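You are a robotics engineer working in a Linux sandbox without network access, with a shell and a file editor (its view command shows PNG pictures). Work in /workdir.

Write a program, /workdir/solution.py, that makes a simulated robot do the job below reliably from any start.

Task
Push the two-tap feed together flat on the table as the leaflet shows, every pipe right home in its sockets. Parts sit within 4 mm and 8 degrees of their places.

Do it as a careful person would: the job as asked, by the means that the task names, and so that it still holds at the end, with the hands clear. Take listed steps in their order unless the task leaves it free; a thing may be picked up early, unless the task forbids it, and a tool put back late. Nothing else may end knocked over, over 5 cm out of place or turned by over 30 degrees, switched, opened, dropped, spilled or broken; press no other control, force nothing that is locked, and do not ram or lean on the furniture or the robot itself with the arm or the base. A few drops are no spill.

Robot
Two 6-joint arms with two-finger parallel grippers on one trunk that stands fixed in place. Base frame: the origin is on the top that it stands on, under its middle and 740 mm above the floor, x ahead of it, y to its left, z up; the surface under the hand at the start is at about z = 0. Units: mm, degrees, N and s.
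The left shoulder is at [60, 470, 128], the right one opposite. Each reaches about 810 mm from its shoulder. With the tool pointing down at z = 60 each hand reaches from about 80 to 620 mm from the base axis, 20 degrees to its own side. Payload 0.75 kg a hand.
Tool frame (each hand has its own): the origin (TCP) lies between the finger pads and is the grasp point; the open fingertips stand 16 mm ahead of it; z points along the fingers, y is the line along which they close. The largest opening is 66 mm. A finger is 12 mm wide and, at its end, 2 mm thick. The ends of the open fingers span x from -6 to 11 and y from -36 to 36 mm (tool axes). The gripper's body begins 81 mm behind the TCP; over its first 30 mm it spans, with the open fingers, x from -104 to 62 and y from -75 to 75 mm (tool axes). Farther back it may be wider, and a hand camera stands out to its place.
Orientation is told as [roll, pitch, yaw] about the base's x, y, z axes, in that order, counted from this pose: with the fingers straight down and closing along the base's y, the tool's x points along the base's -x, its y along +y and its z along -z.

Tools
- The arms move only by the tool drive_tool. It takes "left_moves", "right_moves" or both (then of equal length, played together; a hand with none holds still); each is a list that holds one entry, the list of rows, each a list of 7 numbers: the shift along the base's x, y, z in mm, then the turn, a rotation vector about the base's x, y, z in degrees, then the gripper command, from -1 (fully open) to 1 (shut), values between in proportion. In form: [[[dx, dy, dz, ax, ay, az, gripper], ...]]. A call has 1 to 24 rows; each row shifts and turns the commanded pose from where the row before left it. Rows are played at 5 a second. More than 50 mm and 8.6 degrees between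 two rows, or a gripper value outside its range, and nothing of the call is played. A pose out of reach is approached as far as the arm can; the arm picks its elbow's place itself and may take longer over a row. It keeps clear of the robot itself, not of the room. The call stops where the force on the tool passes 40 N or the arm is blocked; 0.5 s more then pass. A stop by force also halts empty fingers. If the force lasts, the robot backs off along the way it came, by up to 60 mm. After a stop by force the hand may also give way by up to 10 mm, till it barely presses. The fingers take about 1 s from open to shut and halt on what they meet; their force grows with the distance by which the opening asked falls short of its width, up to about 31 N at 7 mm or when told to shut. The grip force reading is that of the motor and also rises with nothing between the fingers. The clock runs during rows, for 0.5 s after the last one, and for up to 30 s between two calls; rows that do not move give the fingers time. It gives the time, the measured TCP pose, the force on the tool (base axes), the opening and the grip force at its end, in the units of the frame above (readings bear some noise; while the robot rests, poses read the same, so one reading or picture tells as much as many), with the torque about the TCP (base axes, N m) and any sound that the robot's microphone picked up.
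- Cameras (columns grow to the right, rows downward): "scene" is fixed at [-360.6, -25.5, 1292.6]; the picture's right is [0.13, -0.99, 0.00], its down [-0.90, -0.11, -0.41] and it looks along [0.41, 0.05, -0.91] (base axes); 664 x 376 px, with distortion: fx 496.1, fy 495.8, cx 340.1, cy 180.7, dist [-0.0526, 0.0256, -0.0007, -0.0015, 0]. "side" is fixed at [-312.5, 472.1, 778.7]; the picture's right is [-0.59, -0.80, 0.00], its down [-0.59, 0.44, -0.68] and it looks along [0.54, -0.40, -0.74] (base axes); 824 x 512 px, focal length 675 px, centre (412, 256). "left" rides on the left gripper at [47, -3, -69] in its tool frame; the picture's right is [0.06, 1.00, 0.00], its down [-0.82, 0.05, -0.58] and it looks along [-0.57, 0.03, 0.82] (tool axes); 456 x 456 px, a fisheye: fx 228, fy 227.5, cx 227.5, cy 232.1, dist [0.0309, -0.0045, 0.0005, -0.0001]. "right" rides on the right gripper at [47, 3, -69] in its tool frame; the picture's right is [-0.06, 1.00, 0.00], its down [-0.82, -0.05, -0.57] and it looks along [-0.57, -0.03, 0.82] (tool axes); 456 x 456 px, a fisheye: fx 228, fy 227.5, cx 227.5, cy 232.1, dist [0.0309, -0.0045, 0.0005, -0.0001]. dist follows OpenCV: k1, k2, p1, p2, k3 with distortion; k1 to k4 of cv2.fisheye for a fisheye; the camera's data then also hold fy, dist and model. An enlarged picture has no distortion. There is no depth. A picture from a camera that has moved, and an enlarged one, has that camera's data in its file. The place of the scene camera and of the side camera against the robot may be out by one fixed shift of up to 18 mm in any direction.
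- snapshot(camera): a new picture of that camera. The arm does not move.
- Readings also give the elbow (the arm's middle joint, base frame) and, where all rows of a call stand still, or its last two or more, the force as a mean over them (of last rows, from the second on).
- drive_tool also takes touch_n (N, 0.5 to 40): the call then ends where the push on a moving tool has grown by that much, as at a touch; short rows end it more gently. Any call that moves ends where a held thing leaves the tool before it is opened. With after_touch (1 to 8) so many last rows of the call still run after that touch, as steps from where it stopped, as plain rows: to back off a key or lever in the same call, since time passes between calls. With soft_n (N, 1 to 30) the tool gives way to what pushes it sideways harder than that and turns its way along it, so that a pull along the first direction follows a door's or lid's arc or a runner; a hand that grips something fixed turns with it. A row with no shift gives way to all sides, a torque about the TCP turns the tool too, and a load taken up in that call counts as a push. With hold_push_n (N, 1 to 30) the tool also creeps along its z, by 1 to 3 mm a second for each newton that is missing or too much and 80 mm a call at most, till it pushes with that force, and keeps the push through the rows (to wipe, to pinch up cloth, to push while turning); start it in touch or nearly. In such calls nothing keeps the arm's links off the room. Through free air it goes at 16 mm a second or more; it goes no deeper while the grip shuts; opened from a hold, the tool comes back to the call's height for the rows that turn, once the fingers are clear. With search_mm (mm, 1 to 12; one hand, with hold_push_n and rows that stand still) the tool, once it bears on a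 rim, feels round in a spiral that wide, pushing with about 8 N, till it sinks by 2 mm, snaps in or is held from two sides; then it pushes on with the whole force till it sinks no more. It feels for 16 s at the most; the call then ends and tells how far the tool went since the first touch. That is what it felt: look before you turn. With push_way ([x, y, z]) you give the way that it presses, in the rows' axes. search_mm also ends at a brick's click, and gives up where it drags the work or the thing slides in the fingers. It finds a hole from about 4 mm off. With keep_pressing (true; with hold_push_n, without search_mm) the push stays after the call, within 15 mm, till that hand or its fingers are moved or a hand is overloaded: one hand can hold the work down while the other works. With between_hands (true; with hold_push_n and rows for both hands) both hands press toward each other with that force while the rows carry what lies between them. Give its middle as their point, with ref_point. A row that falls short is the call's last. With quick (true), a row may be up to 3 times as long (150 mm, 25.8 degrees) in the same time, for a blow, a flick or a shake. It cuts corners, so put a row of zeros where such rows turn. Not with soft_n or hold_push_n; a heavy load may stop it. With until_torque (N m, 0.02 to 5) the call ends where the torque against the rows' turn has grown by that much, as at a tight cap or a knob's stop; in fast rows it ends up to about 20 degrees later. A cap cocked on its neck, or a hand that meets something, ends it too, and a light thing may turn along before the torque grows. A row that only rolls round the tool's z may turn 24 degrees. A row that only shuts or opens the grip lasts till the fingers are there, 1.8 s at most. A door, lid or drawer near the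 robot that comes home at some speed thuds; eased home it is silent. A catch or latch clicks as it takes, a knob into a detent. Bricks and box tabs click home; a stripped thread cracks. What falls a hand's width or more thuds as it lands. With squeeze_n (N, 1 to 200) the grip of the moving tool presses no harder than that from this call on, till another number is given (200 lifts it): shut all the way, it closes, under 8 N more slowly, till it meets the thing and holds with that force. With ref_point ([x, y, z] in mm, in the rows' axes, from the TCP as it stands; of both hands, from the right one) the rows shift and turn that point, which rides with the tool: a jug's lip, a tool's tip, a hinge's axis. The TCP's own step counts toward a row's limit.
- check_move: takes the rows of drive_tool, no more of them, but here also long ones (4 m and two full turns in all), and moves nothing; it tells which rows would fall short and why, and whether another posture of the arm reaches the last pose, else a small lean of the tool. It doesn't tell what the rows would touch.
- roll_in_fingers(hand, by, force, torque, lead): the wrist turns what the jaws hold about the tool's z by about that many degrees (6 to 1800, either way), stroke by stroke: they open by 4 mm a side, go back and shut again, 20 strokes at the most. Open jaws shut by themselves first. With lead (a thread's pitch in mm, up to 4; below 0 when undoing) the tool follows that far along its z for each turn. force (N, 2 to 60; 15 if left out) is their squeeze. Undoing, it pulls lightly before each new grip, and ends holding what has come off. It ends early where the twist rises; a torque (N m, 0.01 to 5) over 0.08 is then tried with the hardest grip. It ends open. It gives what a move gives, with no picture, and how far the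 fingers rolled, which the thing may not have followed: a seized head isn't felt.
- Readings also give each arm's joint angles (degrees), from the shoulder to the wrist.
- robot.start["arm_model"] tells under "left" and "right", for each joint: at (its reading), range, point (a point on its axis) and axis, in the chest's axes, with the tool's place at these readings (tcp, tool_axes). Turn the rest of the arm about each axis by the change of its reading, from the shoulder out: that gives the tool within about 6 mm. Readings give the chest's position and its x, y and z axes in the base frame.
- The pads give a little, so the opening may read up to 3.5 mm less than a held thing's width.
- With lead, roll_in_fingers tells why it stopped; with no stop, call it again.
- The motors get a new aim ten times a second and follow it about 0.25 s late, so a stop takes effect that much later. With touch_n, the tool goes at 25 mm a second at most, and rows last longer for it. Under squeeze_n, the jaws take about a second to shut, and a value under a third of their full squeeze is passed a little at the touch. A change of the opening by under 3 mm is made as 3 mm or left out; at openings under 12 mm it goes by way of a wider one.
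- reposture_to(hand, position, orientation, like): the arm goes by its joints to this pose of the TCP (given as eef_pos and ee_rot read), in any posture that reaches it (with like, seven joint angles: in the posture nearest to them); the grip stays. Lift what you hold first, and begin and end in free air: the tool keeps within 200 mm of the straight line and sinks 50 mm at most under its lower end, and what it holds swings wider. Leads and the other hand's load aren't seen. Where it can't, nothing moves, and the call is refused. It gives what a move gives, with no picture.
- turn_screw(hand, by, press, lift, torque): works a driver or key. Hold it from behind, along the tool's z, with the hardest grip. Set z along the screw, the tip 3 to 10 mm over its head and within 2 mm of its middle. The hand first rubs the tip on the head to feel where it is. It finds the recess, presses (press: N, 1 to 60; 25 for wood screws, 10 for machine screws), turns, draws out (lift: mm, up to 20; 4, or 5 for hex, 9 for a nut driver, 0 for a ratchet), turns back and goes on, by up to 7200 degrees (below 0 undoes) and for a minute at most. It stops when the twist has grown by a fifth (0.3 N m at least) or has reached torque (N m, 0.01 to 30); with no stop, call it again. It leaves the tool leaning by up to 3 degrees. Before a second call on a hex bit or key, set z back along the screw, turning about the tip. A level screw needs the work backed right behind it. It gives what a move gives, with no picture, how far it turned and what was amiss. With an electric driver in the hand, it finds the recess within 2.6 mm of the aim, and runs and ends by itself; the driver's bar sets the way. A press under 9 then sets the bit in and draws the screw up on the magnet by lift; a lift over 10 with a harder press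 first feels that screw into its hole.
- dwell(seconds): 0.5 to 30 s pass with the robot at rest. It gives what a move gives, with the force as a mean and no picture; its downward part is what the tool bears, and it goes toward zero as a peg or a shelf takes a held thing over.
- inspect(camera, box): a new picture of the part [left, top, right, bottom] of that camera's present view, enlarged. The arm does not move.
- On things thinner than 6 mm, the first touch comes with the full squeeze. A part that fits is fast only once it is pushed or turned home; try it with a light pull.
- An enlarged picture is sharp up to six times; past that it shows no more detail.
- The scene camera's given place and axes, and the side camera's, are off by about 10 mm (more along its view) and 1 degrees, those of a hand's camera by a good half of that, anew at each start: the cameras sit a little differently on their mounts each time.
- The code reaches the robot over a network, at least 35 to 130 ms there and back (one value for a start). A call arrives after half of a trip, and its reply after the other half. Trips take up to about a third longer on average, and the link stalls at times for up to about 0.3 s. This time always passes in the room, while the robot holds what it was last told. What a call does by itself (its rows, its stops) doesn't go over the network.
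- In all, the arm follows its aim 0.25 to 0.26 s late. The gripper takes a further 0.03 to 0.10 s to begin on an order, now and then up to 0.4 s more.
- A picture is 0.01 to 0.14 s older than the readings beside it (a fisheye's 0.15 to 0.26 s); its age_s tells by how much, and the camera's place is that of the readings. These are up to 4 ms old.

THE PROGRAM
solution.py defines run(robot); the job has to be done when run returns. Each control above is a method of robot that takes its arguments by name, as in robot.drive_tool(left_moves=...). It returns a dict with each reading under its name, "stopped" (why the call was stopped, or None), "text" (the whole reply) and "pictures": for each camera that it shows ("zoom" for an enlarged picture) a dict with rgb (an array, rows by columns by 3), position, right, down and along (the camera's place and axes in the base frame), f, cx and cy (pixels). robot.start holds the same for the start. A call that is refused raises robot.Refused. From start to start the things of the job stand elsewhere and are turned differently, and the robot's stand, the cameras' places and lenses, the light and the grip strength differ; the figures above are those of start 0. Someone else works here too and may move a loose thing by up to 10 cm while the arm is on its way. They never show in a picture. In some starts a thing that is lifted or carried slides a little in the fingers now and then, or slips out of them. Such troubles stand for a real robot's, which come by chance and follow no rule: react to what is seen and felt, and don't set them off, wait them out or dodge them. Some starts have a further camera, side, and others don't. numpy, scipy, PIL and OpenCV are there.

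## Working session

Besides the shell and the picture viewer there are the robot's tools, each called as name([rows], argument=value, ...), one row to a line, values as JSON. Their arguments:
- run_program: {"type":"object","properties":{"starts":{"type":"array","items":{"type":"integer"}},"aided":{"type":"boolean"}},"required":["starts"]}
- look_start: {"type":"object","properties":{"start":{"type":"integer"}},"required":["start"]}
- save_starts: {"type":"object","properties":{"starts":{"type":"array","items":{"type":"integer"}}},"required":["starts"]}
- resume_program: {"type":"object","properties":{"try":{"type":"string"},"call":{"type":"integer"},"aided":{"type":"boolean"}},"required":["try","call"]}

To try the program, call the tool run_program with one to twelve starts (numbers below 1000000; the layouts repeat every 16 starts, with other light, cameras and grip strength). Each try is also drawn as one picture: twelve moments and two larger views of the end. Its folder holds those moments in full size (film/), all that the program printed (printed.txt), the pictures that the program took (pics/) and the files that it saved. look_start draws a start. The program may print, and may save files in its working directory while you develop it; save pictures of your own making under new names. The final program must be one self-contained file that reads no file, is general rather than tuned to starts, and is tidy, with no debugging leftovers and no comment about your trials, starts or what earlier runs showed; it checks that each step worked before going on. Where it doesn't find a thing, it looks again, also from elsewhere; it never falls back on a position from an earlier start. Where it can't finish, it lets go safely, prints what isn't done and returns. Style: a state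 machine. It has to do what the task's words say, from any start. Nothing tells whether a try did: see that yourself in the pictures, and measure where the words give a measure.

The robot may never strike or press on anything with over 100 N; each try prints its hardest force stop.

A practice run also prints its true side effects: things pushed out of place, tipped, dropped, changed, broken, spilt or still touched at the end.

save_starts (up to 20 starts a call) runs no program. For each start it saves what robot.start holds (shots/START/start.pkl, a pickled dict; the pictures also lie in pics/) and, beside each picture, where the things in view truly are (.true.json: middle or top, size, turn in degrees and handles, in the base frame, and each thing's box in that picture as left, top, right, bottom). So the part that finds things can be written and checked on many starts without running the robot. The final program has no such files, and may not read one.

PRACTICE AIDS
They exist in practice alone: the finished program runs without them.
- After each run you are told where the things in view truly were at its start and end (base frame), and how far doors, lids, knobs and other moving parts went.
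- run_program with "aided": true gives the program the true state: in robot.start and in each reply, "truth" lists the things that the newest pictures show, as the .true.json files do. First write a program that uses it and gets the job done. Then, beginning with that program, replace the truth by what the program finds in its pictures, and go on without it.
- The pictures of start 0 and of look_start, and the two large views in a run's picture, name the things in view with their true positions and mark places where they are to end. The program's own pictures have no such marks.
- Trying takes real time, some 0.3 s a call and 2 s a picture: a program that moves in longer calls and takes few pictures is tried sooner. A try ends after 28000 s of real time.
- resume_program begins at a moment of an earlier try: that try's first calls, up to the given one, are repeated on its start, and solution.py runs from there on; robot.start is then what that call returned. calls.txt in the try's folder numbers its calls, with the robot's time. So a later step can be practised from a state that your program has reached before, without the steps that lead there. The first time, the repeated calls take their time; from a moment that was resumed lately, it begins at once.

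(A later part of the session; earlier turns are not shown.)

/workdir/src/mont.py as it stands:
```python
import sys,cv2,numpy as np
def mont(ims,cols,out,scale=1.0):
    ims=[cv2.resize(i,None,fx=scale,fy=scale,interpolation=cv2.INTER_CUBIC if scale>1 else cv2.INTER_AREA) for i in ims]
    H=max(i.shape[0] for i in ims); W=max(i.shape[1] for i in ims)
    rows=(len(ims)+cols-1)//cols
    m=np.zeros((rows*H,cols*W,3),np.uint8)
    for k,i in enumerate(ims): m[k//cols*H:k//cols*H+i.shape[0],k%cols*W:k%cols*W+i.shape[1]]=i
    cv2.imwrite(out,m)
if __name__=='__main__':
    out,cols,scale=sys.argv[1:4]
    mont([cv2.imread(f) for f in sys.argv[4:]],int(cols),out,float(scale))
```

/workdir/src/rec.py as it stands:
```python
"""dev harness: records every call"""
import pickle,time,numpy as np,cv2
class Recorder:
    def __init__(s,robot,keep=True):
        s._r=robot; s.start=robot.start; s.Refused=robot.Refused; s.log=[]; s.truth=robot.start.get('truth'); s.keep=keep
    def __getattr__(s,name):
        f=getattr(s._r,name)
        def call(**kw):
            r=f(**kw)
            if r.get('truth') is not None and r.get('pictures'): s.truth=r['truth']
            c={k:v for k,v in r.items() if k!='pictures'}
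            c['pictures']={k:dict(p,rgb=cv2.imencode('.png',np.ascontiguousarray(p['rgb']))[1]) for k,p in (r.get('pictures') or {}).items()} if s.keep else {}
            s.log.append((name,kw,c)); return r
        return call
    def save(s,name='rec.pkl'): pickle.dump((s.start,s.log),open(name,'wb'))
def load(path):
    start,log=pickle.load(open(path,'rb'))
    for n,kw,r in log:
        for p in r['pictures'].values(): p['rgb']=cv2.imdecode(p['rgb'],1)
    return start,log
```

run_program(starts=[0], aided=true)

```text
start 0: the program ran to its end; ended at 567 s after 464 calls; force stops 0; side effects: none; picture: runs/016_start0/film.png
truly, at the start (base frame, mm): feed tee middle [64.0, 223.0, 16.0], turned -48.0 degrees; long pipe middle [350.0, 149.0, 13.0], turned -107.0 degrees; feed elbow middle [363.0, 329.0, 16.0], turned -63.0 degrees; short pipe middle [262.0, -229.0, 13.0], turned -74.0 degrees; brass-ended socket middle [248.0, -142.0, 16.0], turned -98.0 degrees; long pipe middle [233.0, 259.0, 13.0], turned -115.0 degrees; feed elbow middle [299.0, 60.0, 16.0], turned 11.0 degrees; short pipe middle [363.0, -237.0, 13.0], turned -126.0 degrees; brass-ended socket middle [107.0, -290.0, 16.0], turned -109.0 degrees; short pipe middle [164.0, -86.0, 13.0], turned -172.0 degrees; folding rule middle [538.0, 420.0, 17.0], turned -78.0 degrees; two-tap feed leaflet middle [535.0, 70.0, 133.0], turned -91.0 degrees
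truly, at the end (base frame, mm): feed tee middle [178.0, 6.0, 16.0], turned -91.0 degrees; long pipe middle [162.0, -63.0, 16.0], turned -180.0 degrees; feed elbow middle [150.0, 129.0, 16.0], turned 178.0 degrees; short pipe middle [262.0, -229.0, 13.0], turned -74.0 degrees; brass-ended socket middle [248.0, -142.0, 16.0], turned -98.0 degrees; long pipe middle [164.0, 75.0, 16.0], turned -2.0 degrees; feed elbow middle [146.0, -118.0, 16.0], turned 89.0 degrees; short pipe middle [108.0, -133.0, 16.0], turned 89.0 degrees; brass-ended socket middle [107.0, -290.0, 16.0], turned -109.0 degrees; short pipe middle [113.0, 146.0, 16.0], turned 79.0 degrees; two-tap feed leaflet middle [535.0, 70.0, 133.0], turned -91.0 degrees; duct tape middle [538.0, -550.0, 24.0], turned -90.0 degrees
 -0.  -0.6] F [-0.8  4.7 -3.5]
     move 431 r n=1 miss [-0.1  0.3  0.8 -0.2 -0.2  0.7] F [-0.5  4.1 -1.8]
     move 432 r n=1 miss [-0.5 -1.1 -1.4  0.   0.3 -0.8] F [0.5 0.2 1.2]
   look 434 r+l seen 77/0.75 depth -3.7 off [-0.  -0.8 -1.3] turn [ 0.   0.3 -0.8] z 16.8 par 82/0.62 known 10
     move 435 r n=1 miss [ 0.1 -0.2  0.3 -0.1 -0.4  0.6] F [-0.8  4.7 -2.8]
     move 436 r n=1 miss [-0.  -0.3 -0.3 -0.1  0.1 -0.6] F [ 2.1 -5.   1.1]
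   look 438 r+l seen 68/0.66 depth -3.2 off [ 0.   0.  -0.3] turn [-0.  -0.  -0.6] z 16.8 par 79/0.61 known 10
[438] ENTER right short pipe short pipe right  (494s) 
     move 439 r n=1 miss [ 0.2  1.1  0.5 -0.1 -0.1  0.3] F [-3.4  6.  -1.7]
     move 440 r n=1 miss [-0.4 -0.9  0.5  0.4  0.  -0.1] F [-2.1  4.4 -1.1]
     move 441 r n=1 miss [-1.6 -0.4 -0.1 -0.2  0.3  0.5] F [-0.2 -4.9  1.4]
     move 442 r n=1 miss [ 1.4  1.   1.1  0.5 -0.3 -0.6] F [-2.1  4.6 -1.2]
   look 444 r+l seen 53/0.69 depth 5.6 off [0.  0.  1.1] turn [-0.  -0.3 -0.7] z 16.9 par 89/0.68 known 10
[444] PUSH right short pipe short pipe right  (505s) 
     move 445 r n=1 miss [-0.5 -0.7  0.1 -0.4 -0.   0.1] F [-1.8  2.7 -1.2]
   look 449 r+l seen 32/0.76 depth 28.5 off [-0.  -0.1 -0.4] turn [0.  0.2 0.2] z 16.8 par 63/0.53 known 10
[449] RELEASE right short pipe short pipe right  (517s) 
     move 451 r n=1 miss [ 1.4  2.2 -2.3 -0.2 -0.2  0.1] F [-0.9  0.3 -4. ]
     move 452 l n=1 miss [ 0.7 -1.4  0.9 -0.3 -0.3  0. ] F [0.4 1.8 3.4]
     move 454 l n=1 miss [ 1.1 -0.  -4.5  0.4 -0.1 -0.2] F [ 1.8 -7.5 -1.5]
   look 456 r+l seen 64/0.67 err [-0.  -1.8 -0. ] known 10
[456] DECIDE right short pipe short pipe right  (529s) llpe 27.0/1.1 rlpe 26.7/1.3 lew 27.1/2.2 rew 25.5/3.9 lspe 28.7/3.3 rspe 28.3/3.3
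[456] CARRY left socket socket left  (529s) 
     move 458 r n=3 miss [ 3.8 -3.9  3.5 -1.3 -2.8 -2.1] F [2.9 2.9 1.7]
     move 459 l n=1 miss [-3.1 -2.6  2.7 -2.2  0.1 -0.6] F [-3.7 12.2 -1.3]
   look 460 l seen 74/0.80 err [ 1.1 -2.7  0. ] known 10
     move 461 l n=1 miss [ 1.   1.2 -0.9  0.2  0.1  0. ] F [-2.1  7.4  0.7]
     move 462 l n=1 miss [ 0.6 -0.1  5.  -0.  -0.1  0.2] F [-5.  12.8  6.6]
     move 463 l n=1 miss [ 0.5 -0.4  5.3 -0.7  0.  -0. ] F [-1.   6.7 14.5]
     move 464 l n=1 miss [ 0.5 -0.3  5.1 -0.5 -0.3  0.4] F [-4.1 14.4 12.7]
Setback: the fingers did not get down to the socket
END calls 464 setbacks 1 known 10 leaflet [448.  76.] X0 163.1446676681834 llpe 27.2/1.0 rlpe 26.4/1.7 lew 27.1/2.1 rew 25.8/3.9 lspe 28.6/3.2 rspe 27.9/3.4
```

```bash
cd /workdir/runs/016_start0; grep -v "move\|^   look [0-9]* [lr] known" printed.txt | cut -c1-150 | sed -n 4,125p
```

```text
[50] CARRY tee short pipe right  (54s) 
   look 53 r seen 70/0.78 err [ 2.4 -3.7 -0. ] known 10
   look 59 r seen 65/1.00 err [ 3.  -2.8  0.2] known 10
   look 64 r seen 59/0.66 err [ 2.9 -2.3 -0. ] known 10
[64] DECIDE tee short pipe right  (67s) 
[64] PLACE_TEE tee tee left  (67s) 
[64] CARRY tee tee left  (67s) 
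   look 68 l seen 91/0.67 err [-1.  -1.2  0. ] known 10
   look 76 l seen 88/0.85 err [-0.8 -0.8  0.6] known 10
   look 81 l seen 86/0.64 err [-0.7 -1.1 -0. ] known 10
[81] DECIDE tee tee left  (82s) 
[81] FETCH left long pipe long pipe left  (82s) 
   look 83 l seen 70/0.62 err [-0.  -0.2  0. ] known 10
   look 90 l seen 64/0.76 depth -45.2 off [-3.3  0.1 57.5] turn [ 1.9 -0.  -0.2] z 16.0 par 53/0.50 known 10
[90] HOLD left long pipe long pipe left  (91s) 
   look 92 r seen 0/0.00 depth -44.0 off [-4.   0.  57.9] turn [ 1.8 -0.   0.1] z 16.1 par 119/0.88 known 10
   look 94 r seen 0/0.00 depth -44.1 off [-4.7  0.1 58.3] turn [ 1.7 -0.   0.3] z 16.0 par 122/0.89 known 10
   look 101 r+l seen 60/0.71 depth -43.2 off [-2.1 -0.4 58.8] turn [ 1.   0.  -0.8] z 16.5 par 143/0.65 known 10
[101] LINE_UP left long pipe long pipe left  (100s) 
   look 105 l+r seen 60/0.62 depth -12.7 off [ 2.   0.  -1.1] turn [-0.   0.  -0.1] z 17.1 par 129/0.78 known 10
   look 111 l+r seen 68/0.71 depth -3.6 off [ 1.2  0.  -1. ] turn [-0.  -0.   0.8] z 17.4 par 155/0.87 known 10
   look 117 l+r seen 61/0.64 depth -2.8 off [ 0.9  0.  -0.9] turn [ 0.1 -0.   1.2] z 17.2 par 152/0.85 known 10
   look 122 l+r seen 63/0.66 depth -3.2 off [ 0.1 -0.   0.9] turn [-0.1 -0.   0.4] z 17.0 par 142/0.79 known 10
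   look 128 l+r seen 61/0.64 depth -4.0 off [-0.7  0.  -2.2] turn [-0.  -0.   0.1] z 17.0 par 111/0.63 known 10
[128] ENTER left long pipe long pipe left  (121s) 
   look 134 l+r seen 49/0.64 depth 4.9 off [-0.   0.  -0.9] turn [ 0.2 -0.  -0.1] z 17.1 par 159/0.86 known 10
[134] PUSH left long pipe long pipe left  (126s) 
   look 139 l+r seen 41/0.71 depth 28.6 off [ 0.2  0.  -0.5] turn [ 0.2 -0.  -0. ] z 17.0 par 150/0.77 known 10
[139] RELEASE left long pipe long pipe left  (132s) 
   look 145 l+r seen 93/0.76 err [ 1.1 -2.7  1. ] known 10
[145] DECIDE left long pipe long pipe left  (137s) llpe 27.7/0.4
[145] CARRY right long pipe long pipe left  (137s) 
   look 148 l seen 75/0.66 err [ 1.1 -1.  -0.1] known 10
   look 156 l seen 75/0.85 err [ 0.5 -2.5 -0.7] known 10
   look 161 l seen 76/0.67 err [ 0.6 -3.2  0. ] known 10
[161] DECIDE right long pipe long pipe left  (151s) llpe 28.1/0.1
[161] FETCH right long pipe long pipe right  (151s) 
   look 165 r seen 91/0.80 err [ 0.8 -3.3 -0. ] known 10
   look 172 r seen 80/0.93 depth -40.3 off [-0.4  0.  60.1] turn [-0.6  0.   0.9] z 16.0 par 35/0.34 known 10
[172] HOLD right long pipe long pipe right  (161s) 
   look 174 l seen 0/0.00 depth -40.4 off [-0.7  0.  59.6] turn [-0.6  0.   0.8] z 16.0 par 104/0.84 known 10
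   look 176 l seen 0/0.00 depth -40.5 off [-0.7  0.  59.6] turn [-0.6  0.   0.8] z 16.0 par 100/0.80 known 10
   look 183 l+r seen 81/0.94 depth -41.0 off [-3.9  0.4 59.1] turn [-0.1  0.   0.6] z 16.6 par 119/0.56 known 10
[183] LINE_UP right long pipe long pipe right  (171s) 
   look 187 r+l seen 81/0.77 depth -12.6 off [ 0.  -0.  -1.9] turn [0.1 0.  0.3] z 17.0 par 96/0.69 known 10
   look 193 r+l seen 87/0.83 depth -3.2 off [-1.1  0.  -0.5] turn [0.1 0.  0.3] z 17.3 par 103/0.68 known 10
   look 199 r+l seen 89/0.84 depth -1.7 off [-1.   0.   0.2] turn [0.1 0.  0.4] z 17.8 par 110/0.71 known 10
   look 204 r+l seen 93/0.89 depth -2.6 off [ 1.  -0.  -0.3] turn [-0.2  0.  -0.3] z 18.1 par 111/0.73 known 10
   look 210 r+l seen 94/0.90 depth -2.2 off [ 0.2 -0.  -0.3] turn [ 0.  -0.  -0.2] z 18.1 par 114/0.75 known 10
[210] ENTER right long pipe long pipe right  (194s) 
   look 216 r+l seen 75/0.85 depth 4.4 off [-0.3  0.   0.5] turn [-0.2 -0.  -0.6] z 18.1 par 119/0.69 known 10
[216] PUSH right long pipe long pipe right  (200s) 
   look 221 r+l seen 40/0.58 depth 27.0 off [-0.5  0.  -2.5] turn [-1.2  0.   0.4] z 16.5 par 137/0.71 known 10
[221] RELEASE right long pipe long pipe right  (207s) 
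   look 228 r+l seen 66/0.52 err [ 0.  -2.2  1. ] known 10
[228] DECIDE right long pipe long pipe right  (213s) llpe 24.5/3.6 rlpe 27.6/0.5
[228] FETCH left elbow elbow left  (213s) 
   look 232 l seen 65/0.79 err [-0.1  0.6  0. ] known 10
   look 239 l seen 17/0.47 depth -49.7 off [ 4.3 -2.1 55.8] turn [ 2.1 -0.1  1.9] z 16.3 par 67/0.89 known 10
[239] HOLD left elbow elbow left  (229s) 
   look 241 r seen 0/0.00 depth -49.2 off [ 3.8 -2.  55.7] turn [ 2.  -0.   1.9] z 16.3 par 23/0.85 known 10
   look 243 r seen 0/0.00 depth -49.5 off [ 3.8 -2.  55.6] turn [ 2.  -0.   1.8] z 16.2 par 35/0.78 known 10
   look 249 r+l seen 23/0.64 depth -50.8 off [ 3.4 -1.8 57.1] turn [ 1.7 -0.   1.8] z 16.4 par 74/0.83 known 10
   look 254 r+l seen 24/0.69 depth -50.7 off [ 5.1 -1.7 54.4] turn [ 1.7 -0.   1.4] z 19.1 par 75/0.85 known 10
[254] LINE_UP left elbow elbow left  (242s) 
   look 258 l+r seen 17/0.49 depth -12.4 off [ 0.7 -0.  -2.7] turn [-0.   0.  -0.6] z 20.2 par 78/0.88 known 10
   look 264 l+r seen 17/0.49 depth -3.0 off [-0.5  0.  -0.2] turn [-0.   0.  -0.8] z 20.7 par 67/0.75 known 10
[264] ENTER left elbow elbow left  (253s) 
   look 270 l+r seen 13/0.59 depth 4.6 off [ 0.4 -0.   0.1] turn [ 0.4  0.  -0.7] z 20.2 par 52/0.78 known 10
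[270] PUSH left elbow elbow left  (260s) 
   look 275 l+r seen 7/0.32 depth 29.6 off [ 0.4  0.  -1.2] turn [ 0.1 -0.   0.8] z 19.1 par 37/0.77 known 10
[275] RELEASE left elbow elbow left  (269s) 
   look 282 l+r seen 76/0.54 err [-0.  -2.1  0. ] known 10
[282] DECIDE left elbow elbow left  (276s) llpe 27.3/0.9 rlpe 27.3/0.8 lew 27.9/1.3
[282] FETCH right elbow elbow right  (276s) 
   look 286 r seen 63/0.77 err [ 0.4 -2.1 -0. ] known 10
   look 293 r seen 28/0.93 depth -45.3 off [ 4.3 -1.6 68.8] turn [ 0.9 -0.  -1.6] z 15.6 par 73/0.97 known 10
[293] HOLD right elbow elbow right  (292s) 
   look 295 l seen 0/0.00 depth -45.8 off [ 4.8 -1.7 68.3] turn [ 1.1 -0.  -1.5] z 15.7 par 24/0.65 known 10
   look 296 l seen 0/0.00 depth -45.9 off [ 4.9 -1.7 68.2] turn [ 1.1 -0.  -1.5] z 15.8 par 25/0.66 known 10
   look 298 l seen 0/0.00 depth -46.4 off [ 4.8 -1.7 68.4] turn [ 1.1 -0.  -1.5] z 15.7 par 41/0.77 known 10
   look 304 l+r seen 28/0.93 depth -46.2 off [ 5.  -1.6 68.5] turn [ 0.9 -0.  -1.2] z 15.6 par 90/0.90 known 10
   look 308 l+r seen 27/0.90 depth -46.8 off [ 3.9 -1.5 65.3] turn [ 0.8 -0.  -1.4] z 18.7 par 94/0.94 known 10
[308] LINE_UP right elbow elbow right  (308s) 
   look 312 r+l seen 24/0.80 depth -11.7 off [ 1.1 -0.  -2.3] turn [-0.1  0.  -0.1] z 19.7 par 93/0.94 known 10
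   look 318 r+l seen 25/0.81 depth -3.4 off [-1.   0.  -0.6] turn [-0.1  0.  -0.2] z 20.0 par 86/0.87 known 10
   look 324 r+l seen 27/0.84 depth -3.7 off [-0.6  0.  -0.3] turn [-0.2  0.  -0. ] z 20.4 par 83/0.84 known 10
[324] ENTER right elbow elbow right  (331s) 
   look 330 r+l seen 26/0.79 depth 5.9 off [-0.6  0.  -0.4] turn [-0.8  0.   0.4] z 20.5 par 66/0.87 known 10
[330] PUSH right elbow elbow right  (341s) 
   look 335 r+l seen 26/0.90 depth 29.7 off [-0.3 -0.  -1. ] turn [-0.4  0.   0.4] z 19.4 par 44/0.77 known 10
[335] RELEASE right elbow elbow right  (351s) 
   look 342 r+l seen 90/0.57 err [ 1.6 -2.5  0. ] known 10
[342] DECIDE right elbow elbow right  (360s) llpe 28.9/1.1 rlpe 27.2/0.9 lew 27.8/1.9 rew 28.6/0.6
[342] FETCH left short pipe short pipe left  (360s) 
   look 346 l seen 45/0.51 err [ 1.8 -2.5 -0. ] known 10
   look 354 l seen 49/0.79 depth -37.7 off [ 0.1  8.5 59.6] turn [0.  0.9 0.1] z 16.0 par 71/0.56 known 10
[354] HOLD left short pipe short pipe left  (376s) 
   look 356 r seen 30/0.97 depth -37.2 off [ 0.1  7.7 60.9] turn [ 0.   0.8 -0.3] z 16.0 par 66/0.77 known 10
   look 358 r seen 27/0.61 depth -36.9 off [ 0.1  7.2 60.8] turn [0.  0.8 0. ] z 16.0 par 49/0.56 known 10
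   look 363 r+l seen 48/0.77 depth -38.1 off [ 0.3  7.3 60.5] turn [0.  0.8 0.4] z 16.4 par 102/0.61 known 10
[363] LINE_UP left short pipe short pipe left  (385s) 
   look 366 l+r seen 43/0.43 depth -12.3 off [-0.  -0.5 -0.1] turn [0.  0.3 0. ] z 16.4 par 88/0.58 known 10
   look 372 l+r seen 37/0.37 depth -4.5 off [ 0.   0.4 -1.3] turn [0.  0.4 0.5] z 16.4 par 83/0.63 known 10
   look 375 l+r seen 43/0.44 depth -3.6 off [0.  0.9 0.9] turn [-0.  -0.6 -0.4] z 16.3 par 84/0.65 known 10
   look 381 l+r seen 46/0.47 depth -4.6 off [-0.  -0.1 -0.5] turn [ 0.   0.1 -0.3] z 16.3 par 86/0.66 known 10
[381] ENTER left short pipe short pipe left  (410s) 
   look 387 l+r seen 45/0.59 depth 5.4 off [0.  0.2 0.3] turn [-0.  -0.2 -0.2] z 16.4 par 85/0.63 known 10
[387] PUSH left short pipe short pipe left  (422s) 
   look 392 l+r seen 26/0.63 depth 27.8 off [ 0.   0.3 -0.7] turn [0.  0.  0.3] z 17.0 par 77/0.63 known 10
[392] RELEASE left short pipe short pipe left  (432s) 
   look 398 l+r seen 57/0.58 err [-0.1 -3.  -0. ] known 10
[398] DECIDE left short pipe short pipe left  (439s) llpe 27.5/0.6 rlpe 27.7/0.3 lew 27.3/1.4 rew 27.9/0.5 lspe 28.2/1.2
[398] FETCH right short pipe short pipe right  (440s) 
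   look 402 r seen 70/0.78 err [ 1.9 -2.3 -0. ] known 10
   look 411 r seen 62/0.98 depth -43.3 off [ 0.1 -0.3 61. ] turn [ 0.   0.1 -0.4] z 16.1 par 93/0.72 known 10
[411] HOLD right short pipe short pipe right  (457s) 
   look 413 l seen 30/0.77 depth -43.4 off [ 0.1  0.4 60.9] turn [ 0.   0.2 -0.3] z 16.1 par 59/0.69 known 10
   look 418 l+r seen 61/0.97 depth -45.5 off [ 0.2  2.1 61. ] turn [ 0.   0.3 -0.6] z 16.3 par 111/0.67 known 10
[418] LINE_UP right short pipe short pipe right  (466s) 
   look 422 r+l seen 63/0.61 depth -11.8 off [-0.  -0.7 -0.4] turn [ 0.   0.2 -0.4] z 16.6 par 88/0.61 known 10
   look 428 r+l seen 71/0.69 depth -3.0 off [-0.  -0.  -0.8] turn [-0.  -1.  -0.4] z 17.0 par 84/0.64 known 10
```

```bash
cd /workdir/runs/016_start0; ls film; python /workdir/src/mont.py /workdir/tmp/a.png 3 0.7 ov/0436* ov/0437* ov/0447* ov/0448* ov/0454* ov/0459*
```

```text
00_0s.png
01_29s.png
02_55s.png
03_85s.png
04_116s.png
05_144s.png
06_189s.png
07_238s.png
08_296s.png
09_371s.png
10_463s.png
11_567s.png
```

View /workdir/tmp/a.png

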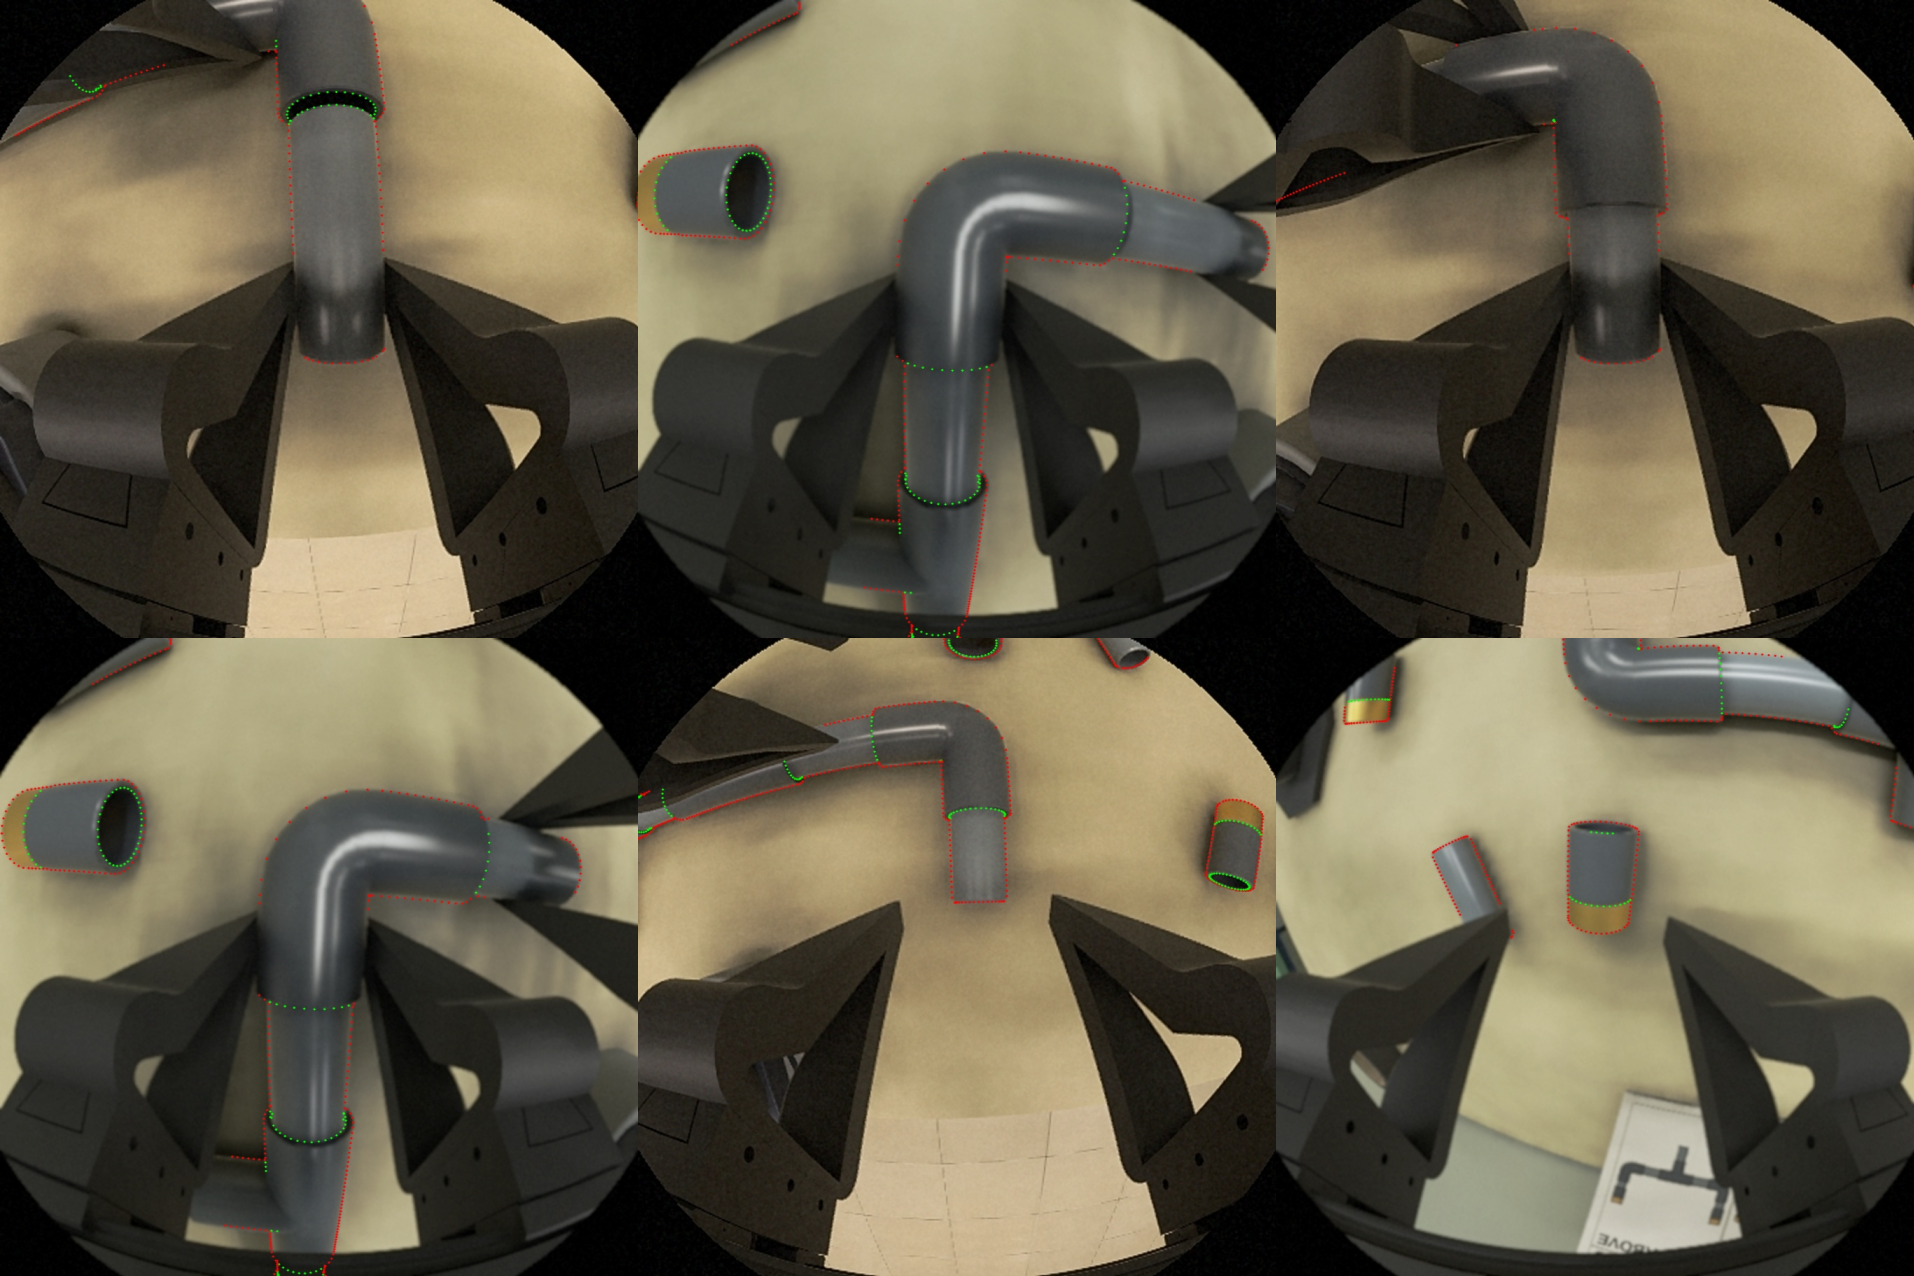

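```bash
cd /workdir; python - <<'EOF'
import sys; sys.path.insert(0,'src')
import rec,numpy as np
st,log=rec.load('runs/016_start0/rec.pkl')
for n,kw,r in log[458:]:
    if n=='drive_tool': print(r['left_eef_pos'],r['left_ee_rot'],r['left_joint angles'],r['left_contact_force'],r['left_moment'],np.round(np.sum(kw['left_moves'][0],0)[:3],1))
print(log[-1][2]['text'][:900])
print([ (j['range']) for j in st['arm_model']['left']['joints']] if isinstance(st['arm_model']['left'],dict) and 'joints' in st['arm_model']['left'] else st['arm_model']['left'])
EOF
sed -n '/^\[101\]/,/^\[145\]/p' runs/016_start0/printed.txt | cut -c1-140
```

```text
[249.9, -126.1, 81.8] [-19.4, -2.4, -8.0] [70.1, 48.2, 0.0, 44.3, 7.5, 69.4, 60.1] [-3.7, 12.2, -1.3] [-0.14, -0.03, 0.01] [ 91.1 -56.4   1.5]
[251.8, -134.3, 43.5] [-17.1, -2.1, -7.5] [70.6, 54.4, 0.0, 39.4, 6.2, 70.1, 61.4] [-2.1, 7.4, 0.7] [0.06, 0.07, 0.0] [ -0.2  -9.1 -38.1]
[250.0, -144.2, 22.8] [-17.3, -2.3, -7.3] [71.1, 58.5, 0.0, 35.6, 5.9, 69.5, 62.1] [-5.0, 12.8, 6.6] [0.37, 0.13, 0.04] [ -2.  -10.8 -25.5]
[249.8, -144.5, 23.0] [-18.0, -2.3, -7.6] [71.0, 57.7, 0.0, 37.0, 6.4, 68.2, 61.5] [-1.0, 6.7, 14.5] [0.5, 0.09, 0.03] [-3.3  2.2 -9.8]
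[249.9, -144.4, 22.9] [-17.7, -2.6, -7.2] [71.1, 57.8, 0.0, 36.9, 6.0, 68.4, 62.1] [-4.1, 14.4, 12.7] [0.39, 0.18, 0.01] [ 1.8 -0.3 -1. ]
t: 567.3
left_eef_pos: [249.9, -144.4, 22.9]
left_ee_rot: [-17.7, -2.6, -7.2]
left_contact_force: [-4.1, 14.4, 12.7]
left_moment: [0.39, 0.18, 0.01]
left_grip_width: 52.3
left_grip_force: 1.4
left_joint angles: [71.1, 57.8, 0.0, 36.9, 6.0, 68.4, 62.1]
left_elbow: [151.9, 199.9, 237.1]
right_eef_pos: [230.0, -348.2, 178.4]
right_ee_rot: [-0.1, 9.1, -123.8]
right_contact_force: [0.7, 1.1, 0.8]
right_moment: [-0.04, 0.02, 0.0]
right_grip_width: 46.6
right_grip_force: 0.1
right_joint angles: [32.0, -33.9, 0.0, 130.6, 3.9, 75.1, 155.0]
right_elbow: [-40.1, -533.1, 410.0]
left joints allow a turn about the tool's z of: [230.0, -110.0]
chest position: [0.1, 0.2, 128.2]
chest axes: [[1.0, 0.0, 0.0001], [0.0, 1.0, 0.0], [-0.0001, 0.0, 1.0]]
{'at': [26.29, 2.68, 0.0, 88.03, 0.04, 90.08, 26.19], 'range': [[-175.0, 175.0], [-104.0, 70.0], [0.0, 0.0], [2.0, 178.0], [-175.0, 175.0], [-105.0, 126.0], [-175.0, 175.0]], 'point': [[60.0, 470.0, -48.0], [60.0, 470.0, 0.0], [60.0, 470.0, 0.0], [125.9, 437.4, 296.9], [305.2, 348.8, 294.4], [394.9, 304.6, 293.2], [393.5, 305.1, 188.4]], 'axis': [[0.0, 0.0, -1.0], [0.443, 0.8965, 0.0], [0.0, 0.0, 0.0], [0.443, 0.8965, 0.0], [-0.8965, 0.4429, 0.0125], [0.4429, 0.8965, -0.0007], [0.0128, -0.0055, 0.9999]], 'slides': [False, False, False, False, False, False, False], 'tcp': [392.4, 305.7, 93.4], 'tool_axes': [[-0.9999, 0.001, 0.012], [0.0011, 1.0, 0.0055], [-0.012, 0.0055, -0.9999]]}
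[101] LINE_UP left long pipe long pipe left  (100s) 
     move 102 l n=1 miss [ 3.2  1.3  1.3  0.5 -0.5  0.5] F [-0.3 -1.3  2. ]
     move 103 l n=1 miss [ 0.9 -0.1  0.1  0.3 -0.5  0. ] F [ 0.8 -1.2  2.5]
   look 105 l+r seen 60/0.62 depth -12.7 off [ 2.   0.  -1.1] turn [-0.   0.  -0.1] z 17.1 par 129/0.78 known 10
     move 106 l n=1 miss [-0.1  0.7 -1.2 -0.1  0.1  0. ] F [-1.2  4.1 -0.5]
     move 107 l n=1 miss [-0.8 -0.4  1.1  0.2  0.4  0.1] F [-0.2  0.  -2.9]
     move 108 l n=1 miss [ 0.5 -0.6 -0.  -0.3 -0.6 -0.3] F [ 1.  -1.3  1.9]
     move 109 l n=1 miss [-0.2  0.5 -0.7 -0.1  1.   0.9] F [-1.8  3.9 -0.2]
   look 111 l+r seen 68/0.71 depth -3.6 off [ 1.2  0.  -1. ] turn [-0.  -0.   0.8] z 17.4 par 155/0.87 known 10
     move 112 l n=1 miss [ 1.1 -1.8  2.9 -0.4 -0.5 -0.7] F [ 0.2 -1.6 -3.7]
     move 113 l n=1 miss [-2.1  0.6 -1.5  0.3  0.4  0.4] F [-0.6 -1.   2.1]
     move 114 l n=1 miss [ 2.4  1.   0.7  0.  -0.7 -0.8] F [-0.3 -0.3 -1.9]
     move 115 l n=1 miss [-1.  -0.7 -1.1  0.2  0.5  1.2] F [-1.   2.3 -0.7]
   look 117 l+r seen 61/0.64 depth -2.8 off [ 0.9  0.  -0.9] turn [ 0.1 -0.   1.2] z 17.2 par 152/0.85 known 10
     move 118 l n=1 miss [-0.  -0.9  1.8 -0.1 -0.4 -0.6] F [-0.7 -0.7 -4.3]
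     move 119 l n=1 miss [-0.4  1.1 -1.8  0.1  0.2 -0.3] F [-0.1 -1.7  2.3]
     move 120 l n=1 miss [-0.3  0.2  0.6 -0.1 -0.4  0.4] F [ 1.2 -0.6 -3.2]
   look 122 l+r seen 63/0.66 depth -3.2 off [ 0.1 -0.   0.9] turn [-0.1 -0.   0.4] z 17.0 par 142/0.79 known 10
     move 123 l n=1 miss [-0.5 -0.1 -0.5  0.1  0.3 -0.2] F [-0.9  4.  -0.4]
     move 124 l n=1 miss [ 0.1 -0.7  0.6 -0.1 -0.  -0.4] F [ 1.3 -4.3 -2.8]
     move 125 l n=1 miss [ 0.9  0.7  0.7  0.1 -0.2  0.3] F [ 1.4 -4.9 -1.2]
     move 126 l n=1 miss [-1.   0.6 -2.1  0.1  0.2  0.1] F [-0.1  1.5  7.1]
   look 128 l+r seen 61/0.64 depth -4.0 off [-0.7  0.  -2.2] turn [-0.  -0.   0.1] z 17.0 par 111/0.63 known 10
[128] ENTER left long pipe long pipe left  (121s) 
     move 129 l n=1 miss [-0.7  1.4 -1.4  0.4  0.1 -0.3] F [-0.6  3.5  0.5]
     move 130 l n=1 miss [ 0.6 -1.5  1.3 -0.2 -0.1 -0.2] F [-1.8  2.9  0.5]
     move 131 l n=1 miss [-0.5  0.9  0.3 -0.1  0.1  0.1] F [-1.8  4.2  1.3]
     move 132 l n=1 miss [ 0.1  0.4 -0.8  0.1 -0.2 -0.3] F [-0.8  4.3 -1.1]
   look 134 l+r seen 49/0.64 depth 4.9 off [-0.   0.  -0.9] turn [ 0.2 -0.  -0.1] z 17.1 par 159/0.86 known 10
[134] PUSH left long pipe long pipe left  (126s) 
     move 135 l n=1 miss [-0.2 -0.4 -0.4  0.3 -0.   0.3] F [-1.2  5.5 -0.5]
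   look 139 l+r seen 41/0.71 depth 28.6 off [ 0.2  0.  -0.5] turn [ 0.2 -0.  -0. ] z 17.0 par 150/0.77 known 10
[139] RELEASE left long pipe long pipe left  (132s) 
     move 141 l n=1 miss [-2.8 -4.7  3.1 -1.5  1.2 -0.7] F [ 2.2 -4.7 -1.7]
     move 143 r n=1 miss [-1.7  3.2  1.6  0.2  0.1 -0. ] F [ 1.2  4.8 -1. ]
   look 145 l+r seen 93/0.76 err [ 1.1 -2.7  1. ] known 10
[145] DECIDE left long pipe long pipe left  (137s) llpe 27.7/0.4
```

View /workdir/runs/016_start0/film/11_567s.png

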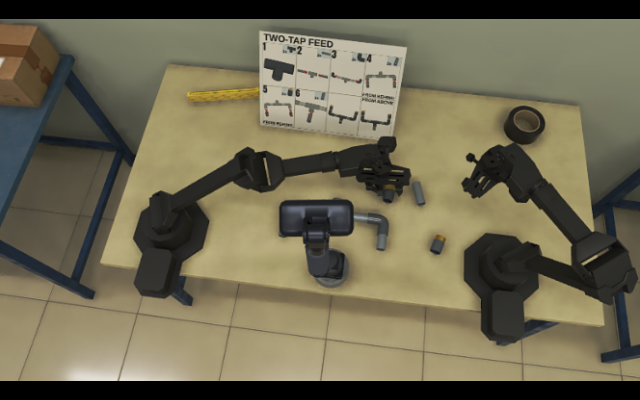

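```bash
cd /workdir; ls; ls parts src tmp runs; wc -l parts/*; cat solution.py
```

```text
parts
pics
runs
shots
solution.py
src
start0
tmp
parts:
10_geometry.py
20_kinematics.py
30_shapes.py
40_pictures.py
50_arm.py
60_map.py
70_planning.py
80_rig.py
90_job.py

runs:
002_start15
003_start15
004_start15
005_start15
006_start15
007_start15
008_start15
009_start15
010_start15
011_start15
012_start15
013_start0
013_start11
013_start4
013_start5
014_start0
015_start0
015_start1
015_start11
016_start0

src:
__pycache__
dev.py
dv.py
ed.py
harness.py
kin.py
load.py
mont.py
rec.py
tr.py
vis.py

tmp:
a.png
b.png
dims.py
feed_cat.py
fing.py
k2.py
k3.py
kfit.py
kinerr.pkl
kinerr.py
leaf.png
plan.py
sc0.png
sc1.png
sc2.png
sc3.png
surv.py
truepose.pkl
truepose.py
   81 parts/10_geometry.py
   54 parts/20_kinematics.py
  100 parts/30_shapes.py
  290 parts/40_pictures.py
   70 parts/50_arm.py
  259 parts/60_map.py
  217 parts/70_planning.py
  109 parts/80_rig.py
  198 parts/90_job.py
 1378 total
import sys; sys.path.insert(0,'/workdir/src')
import harness
def run(robot): harness.run(robot,verbose=2)
```

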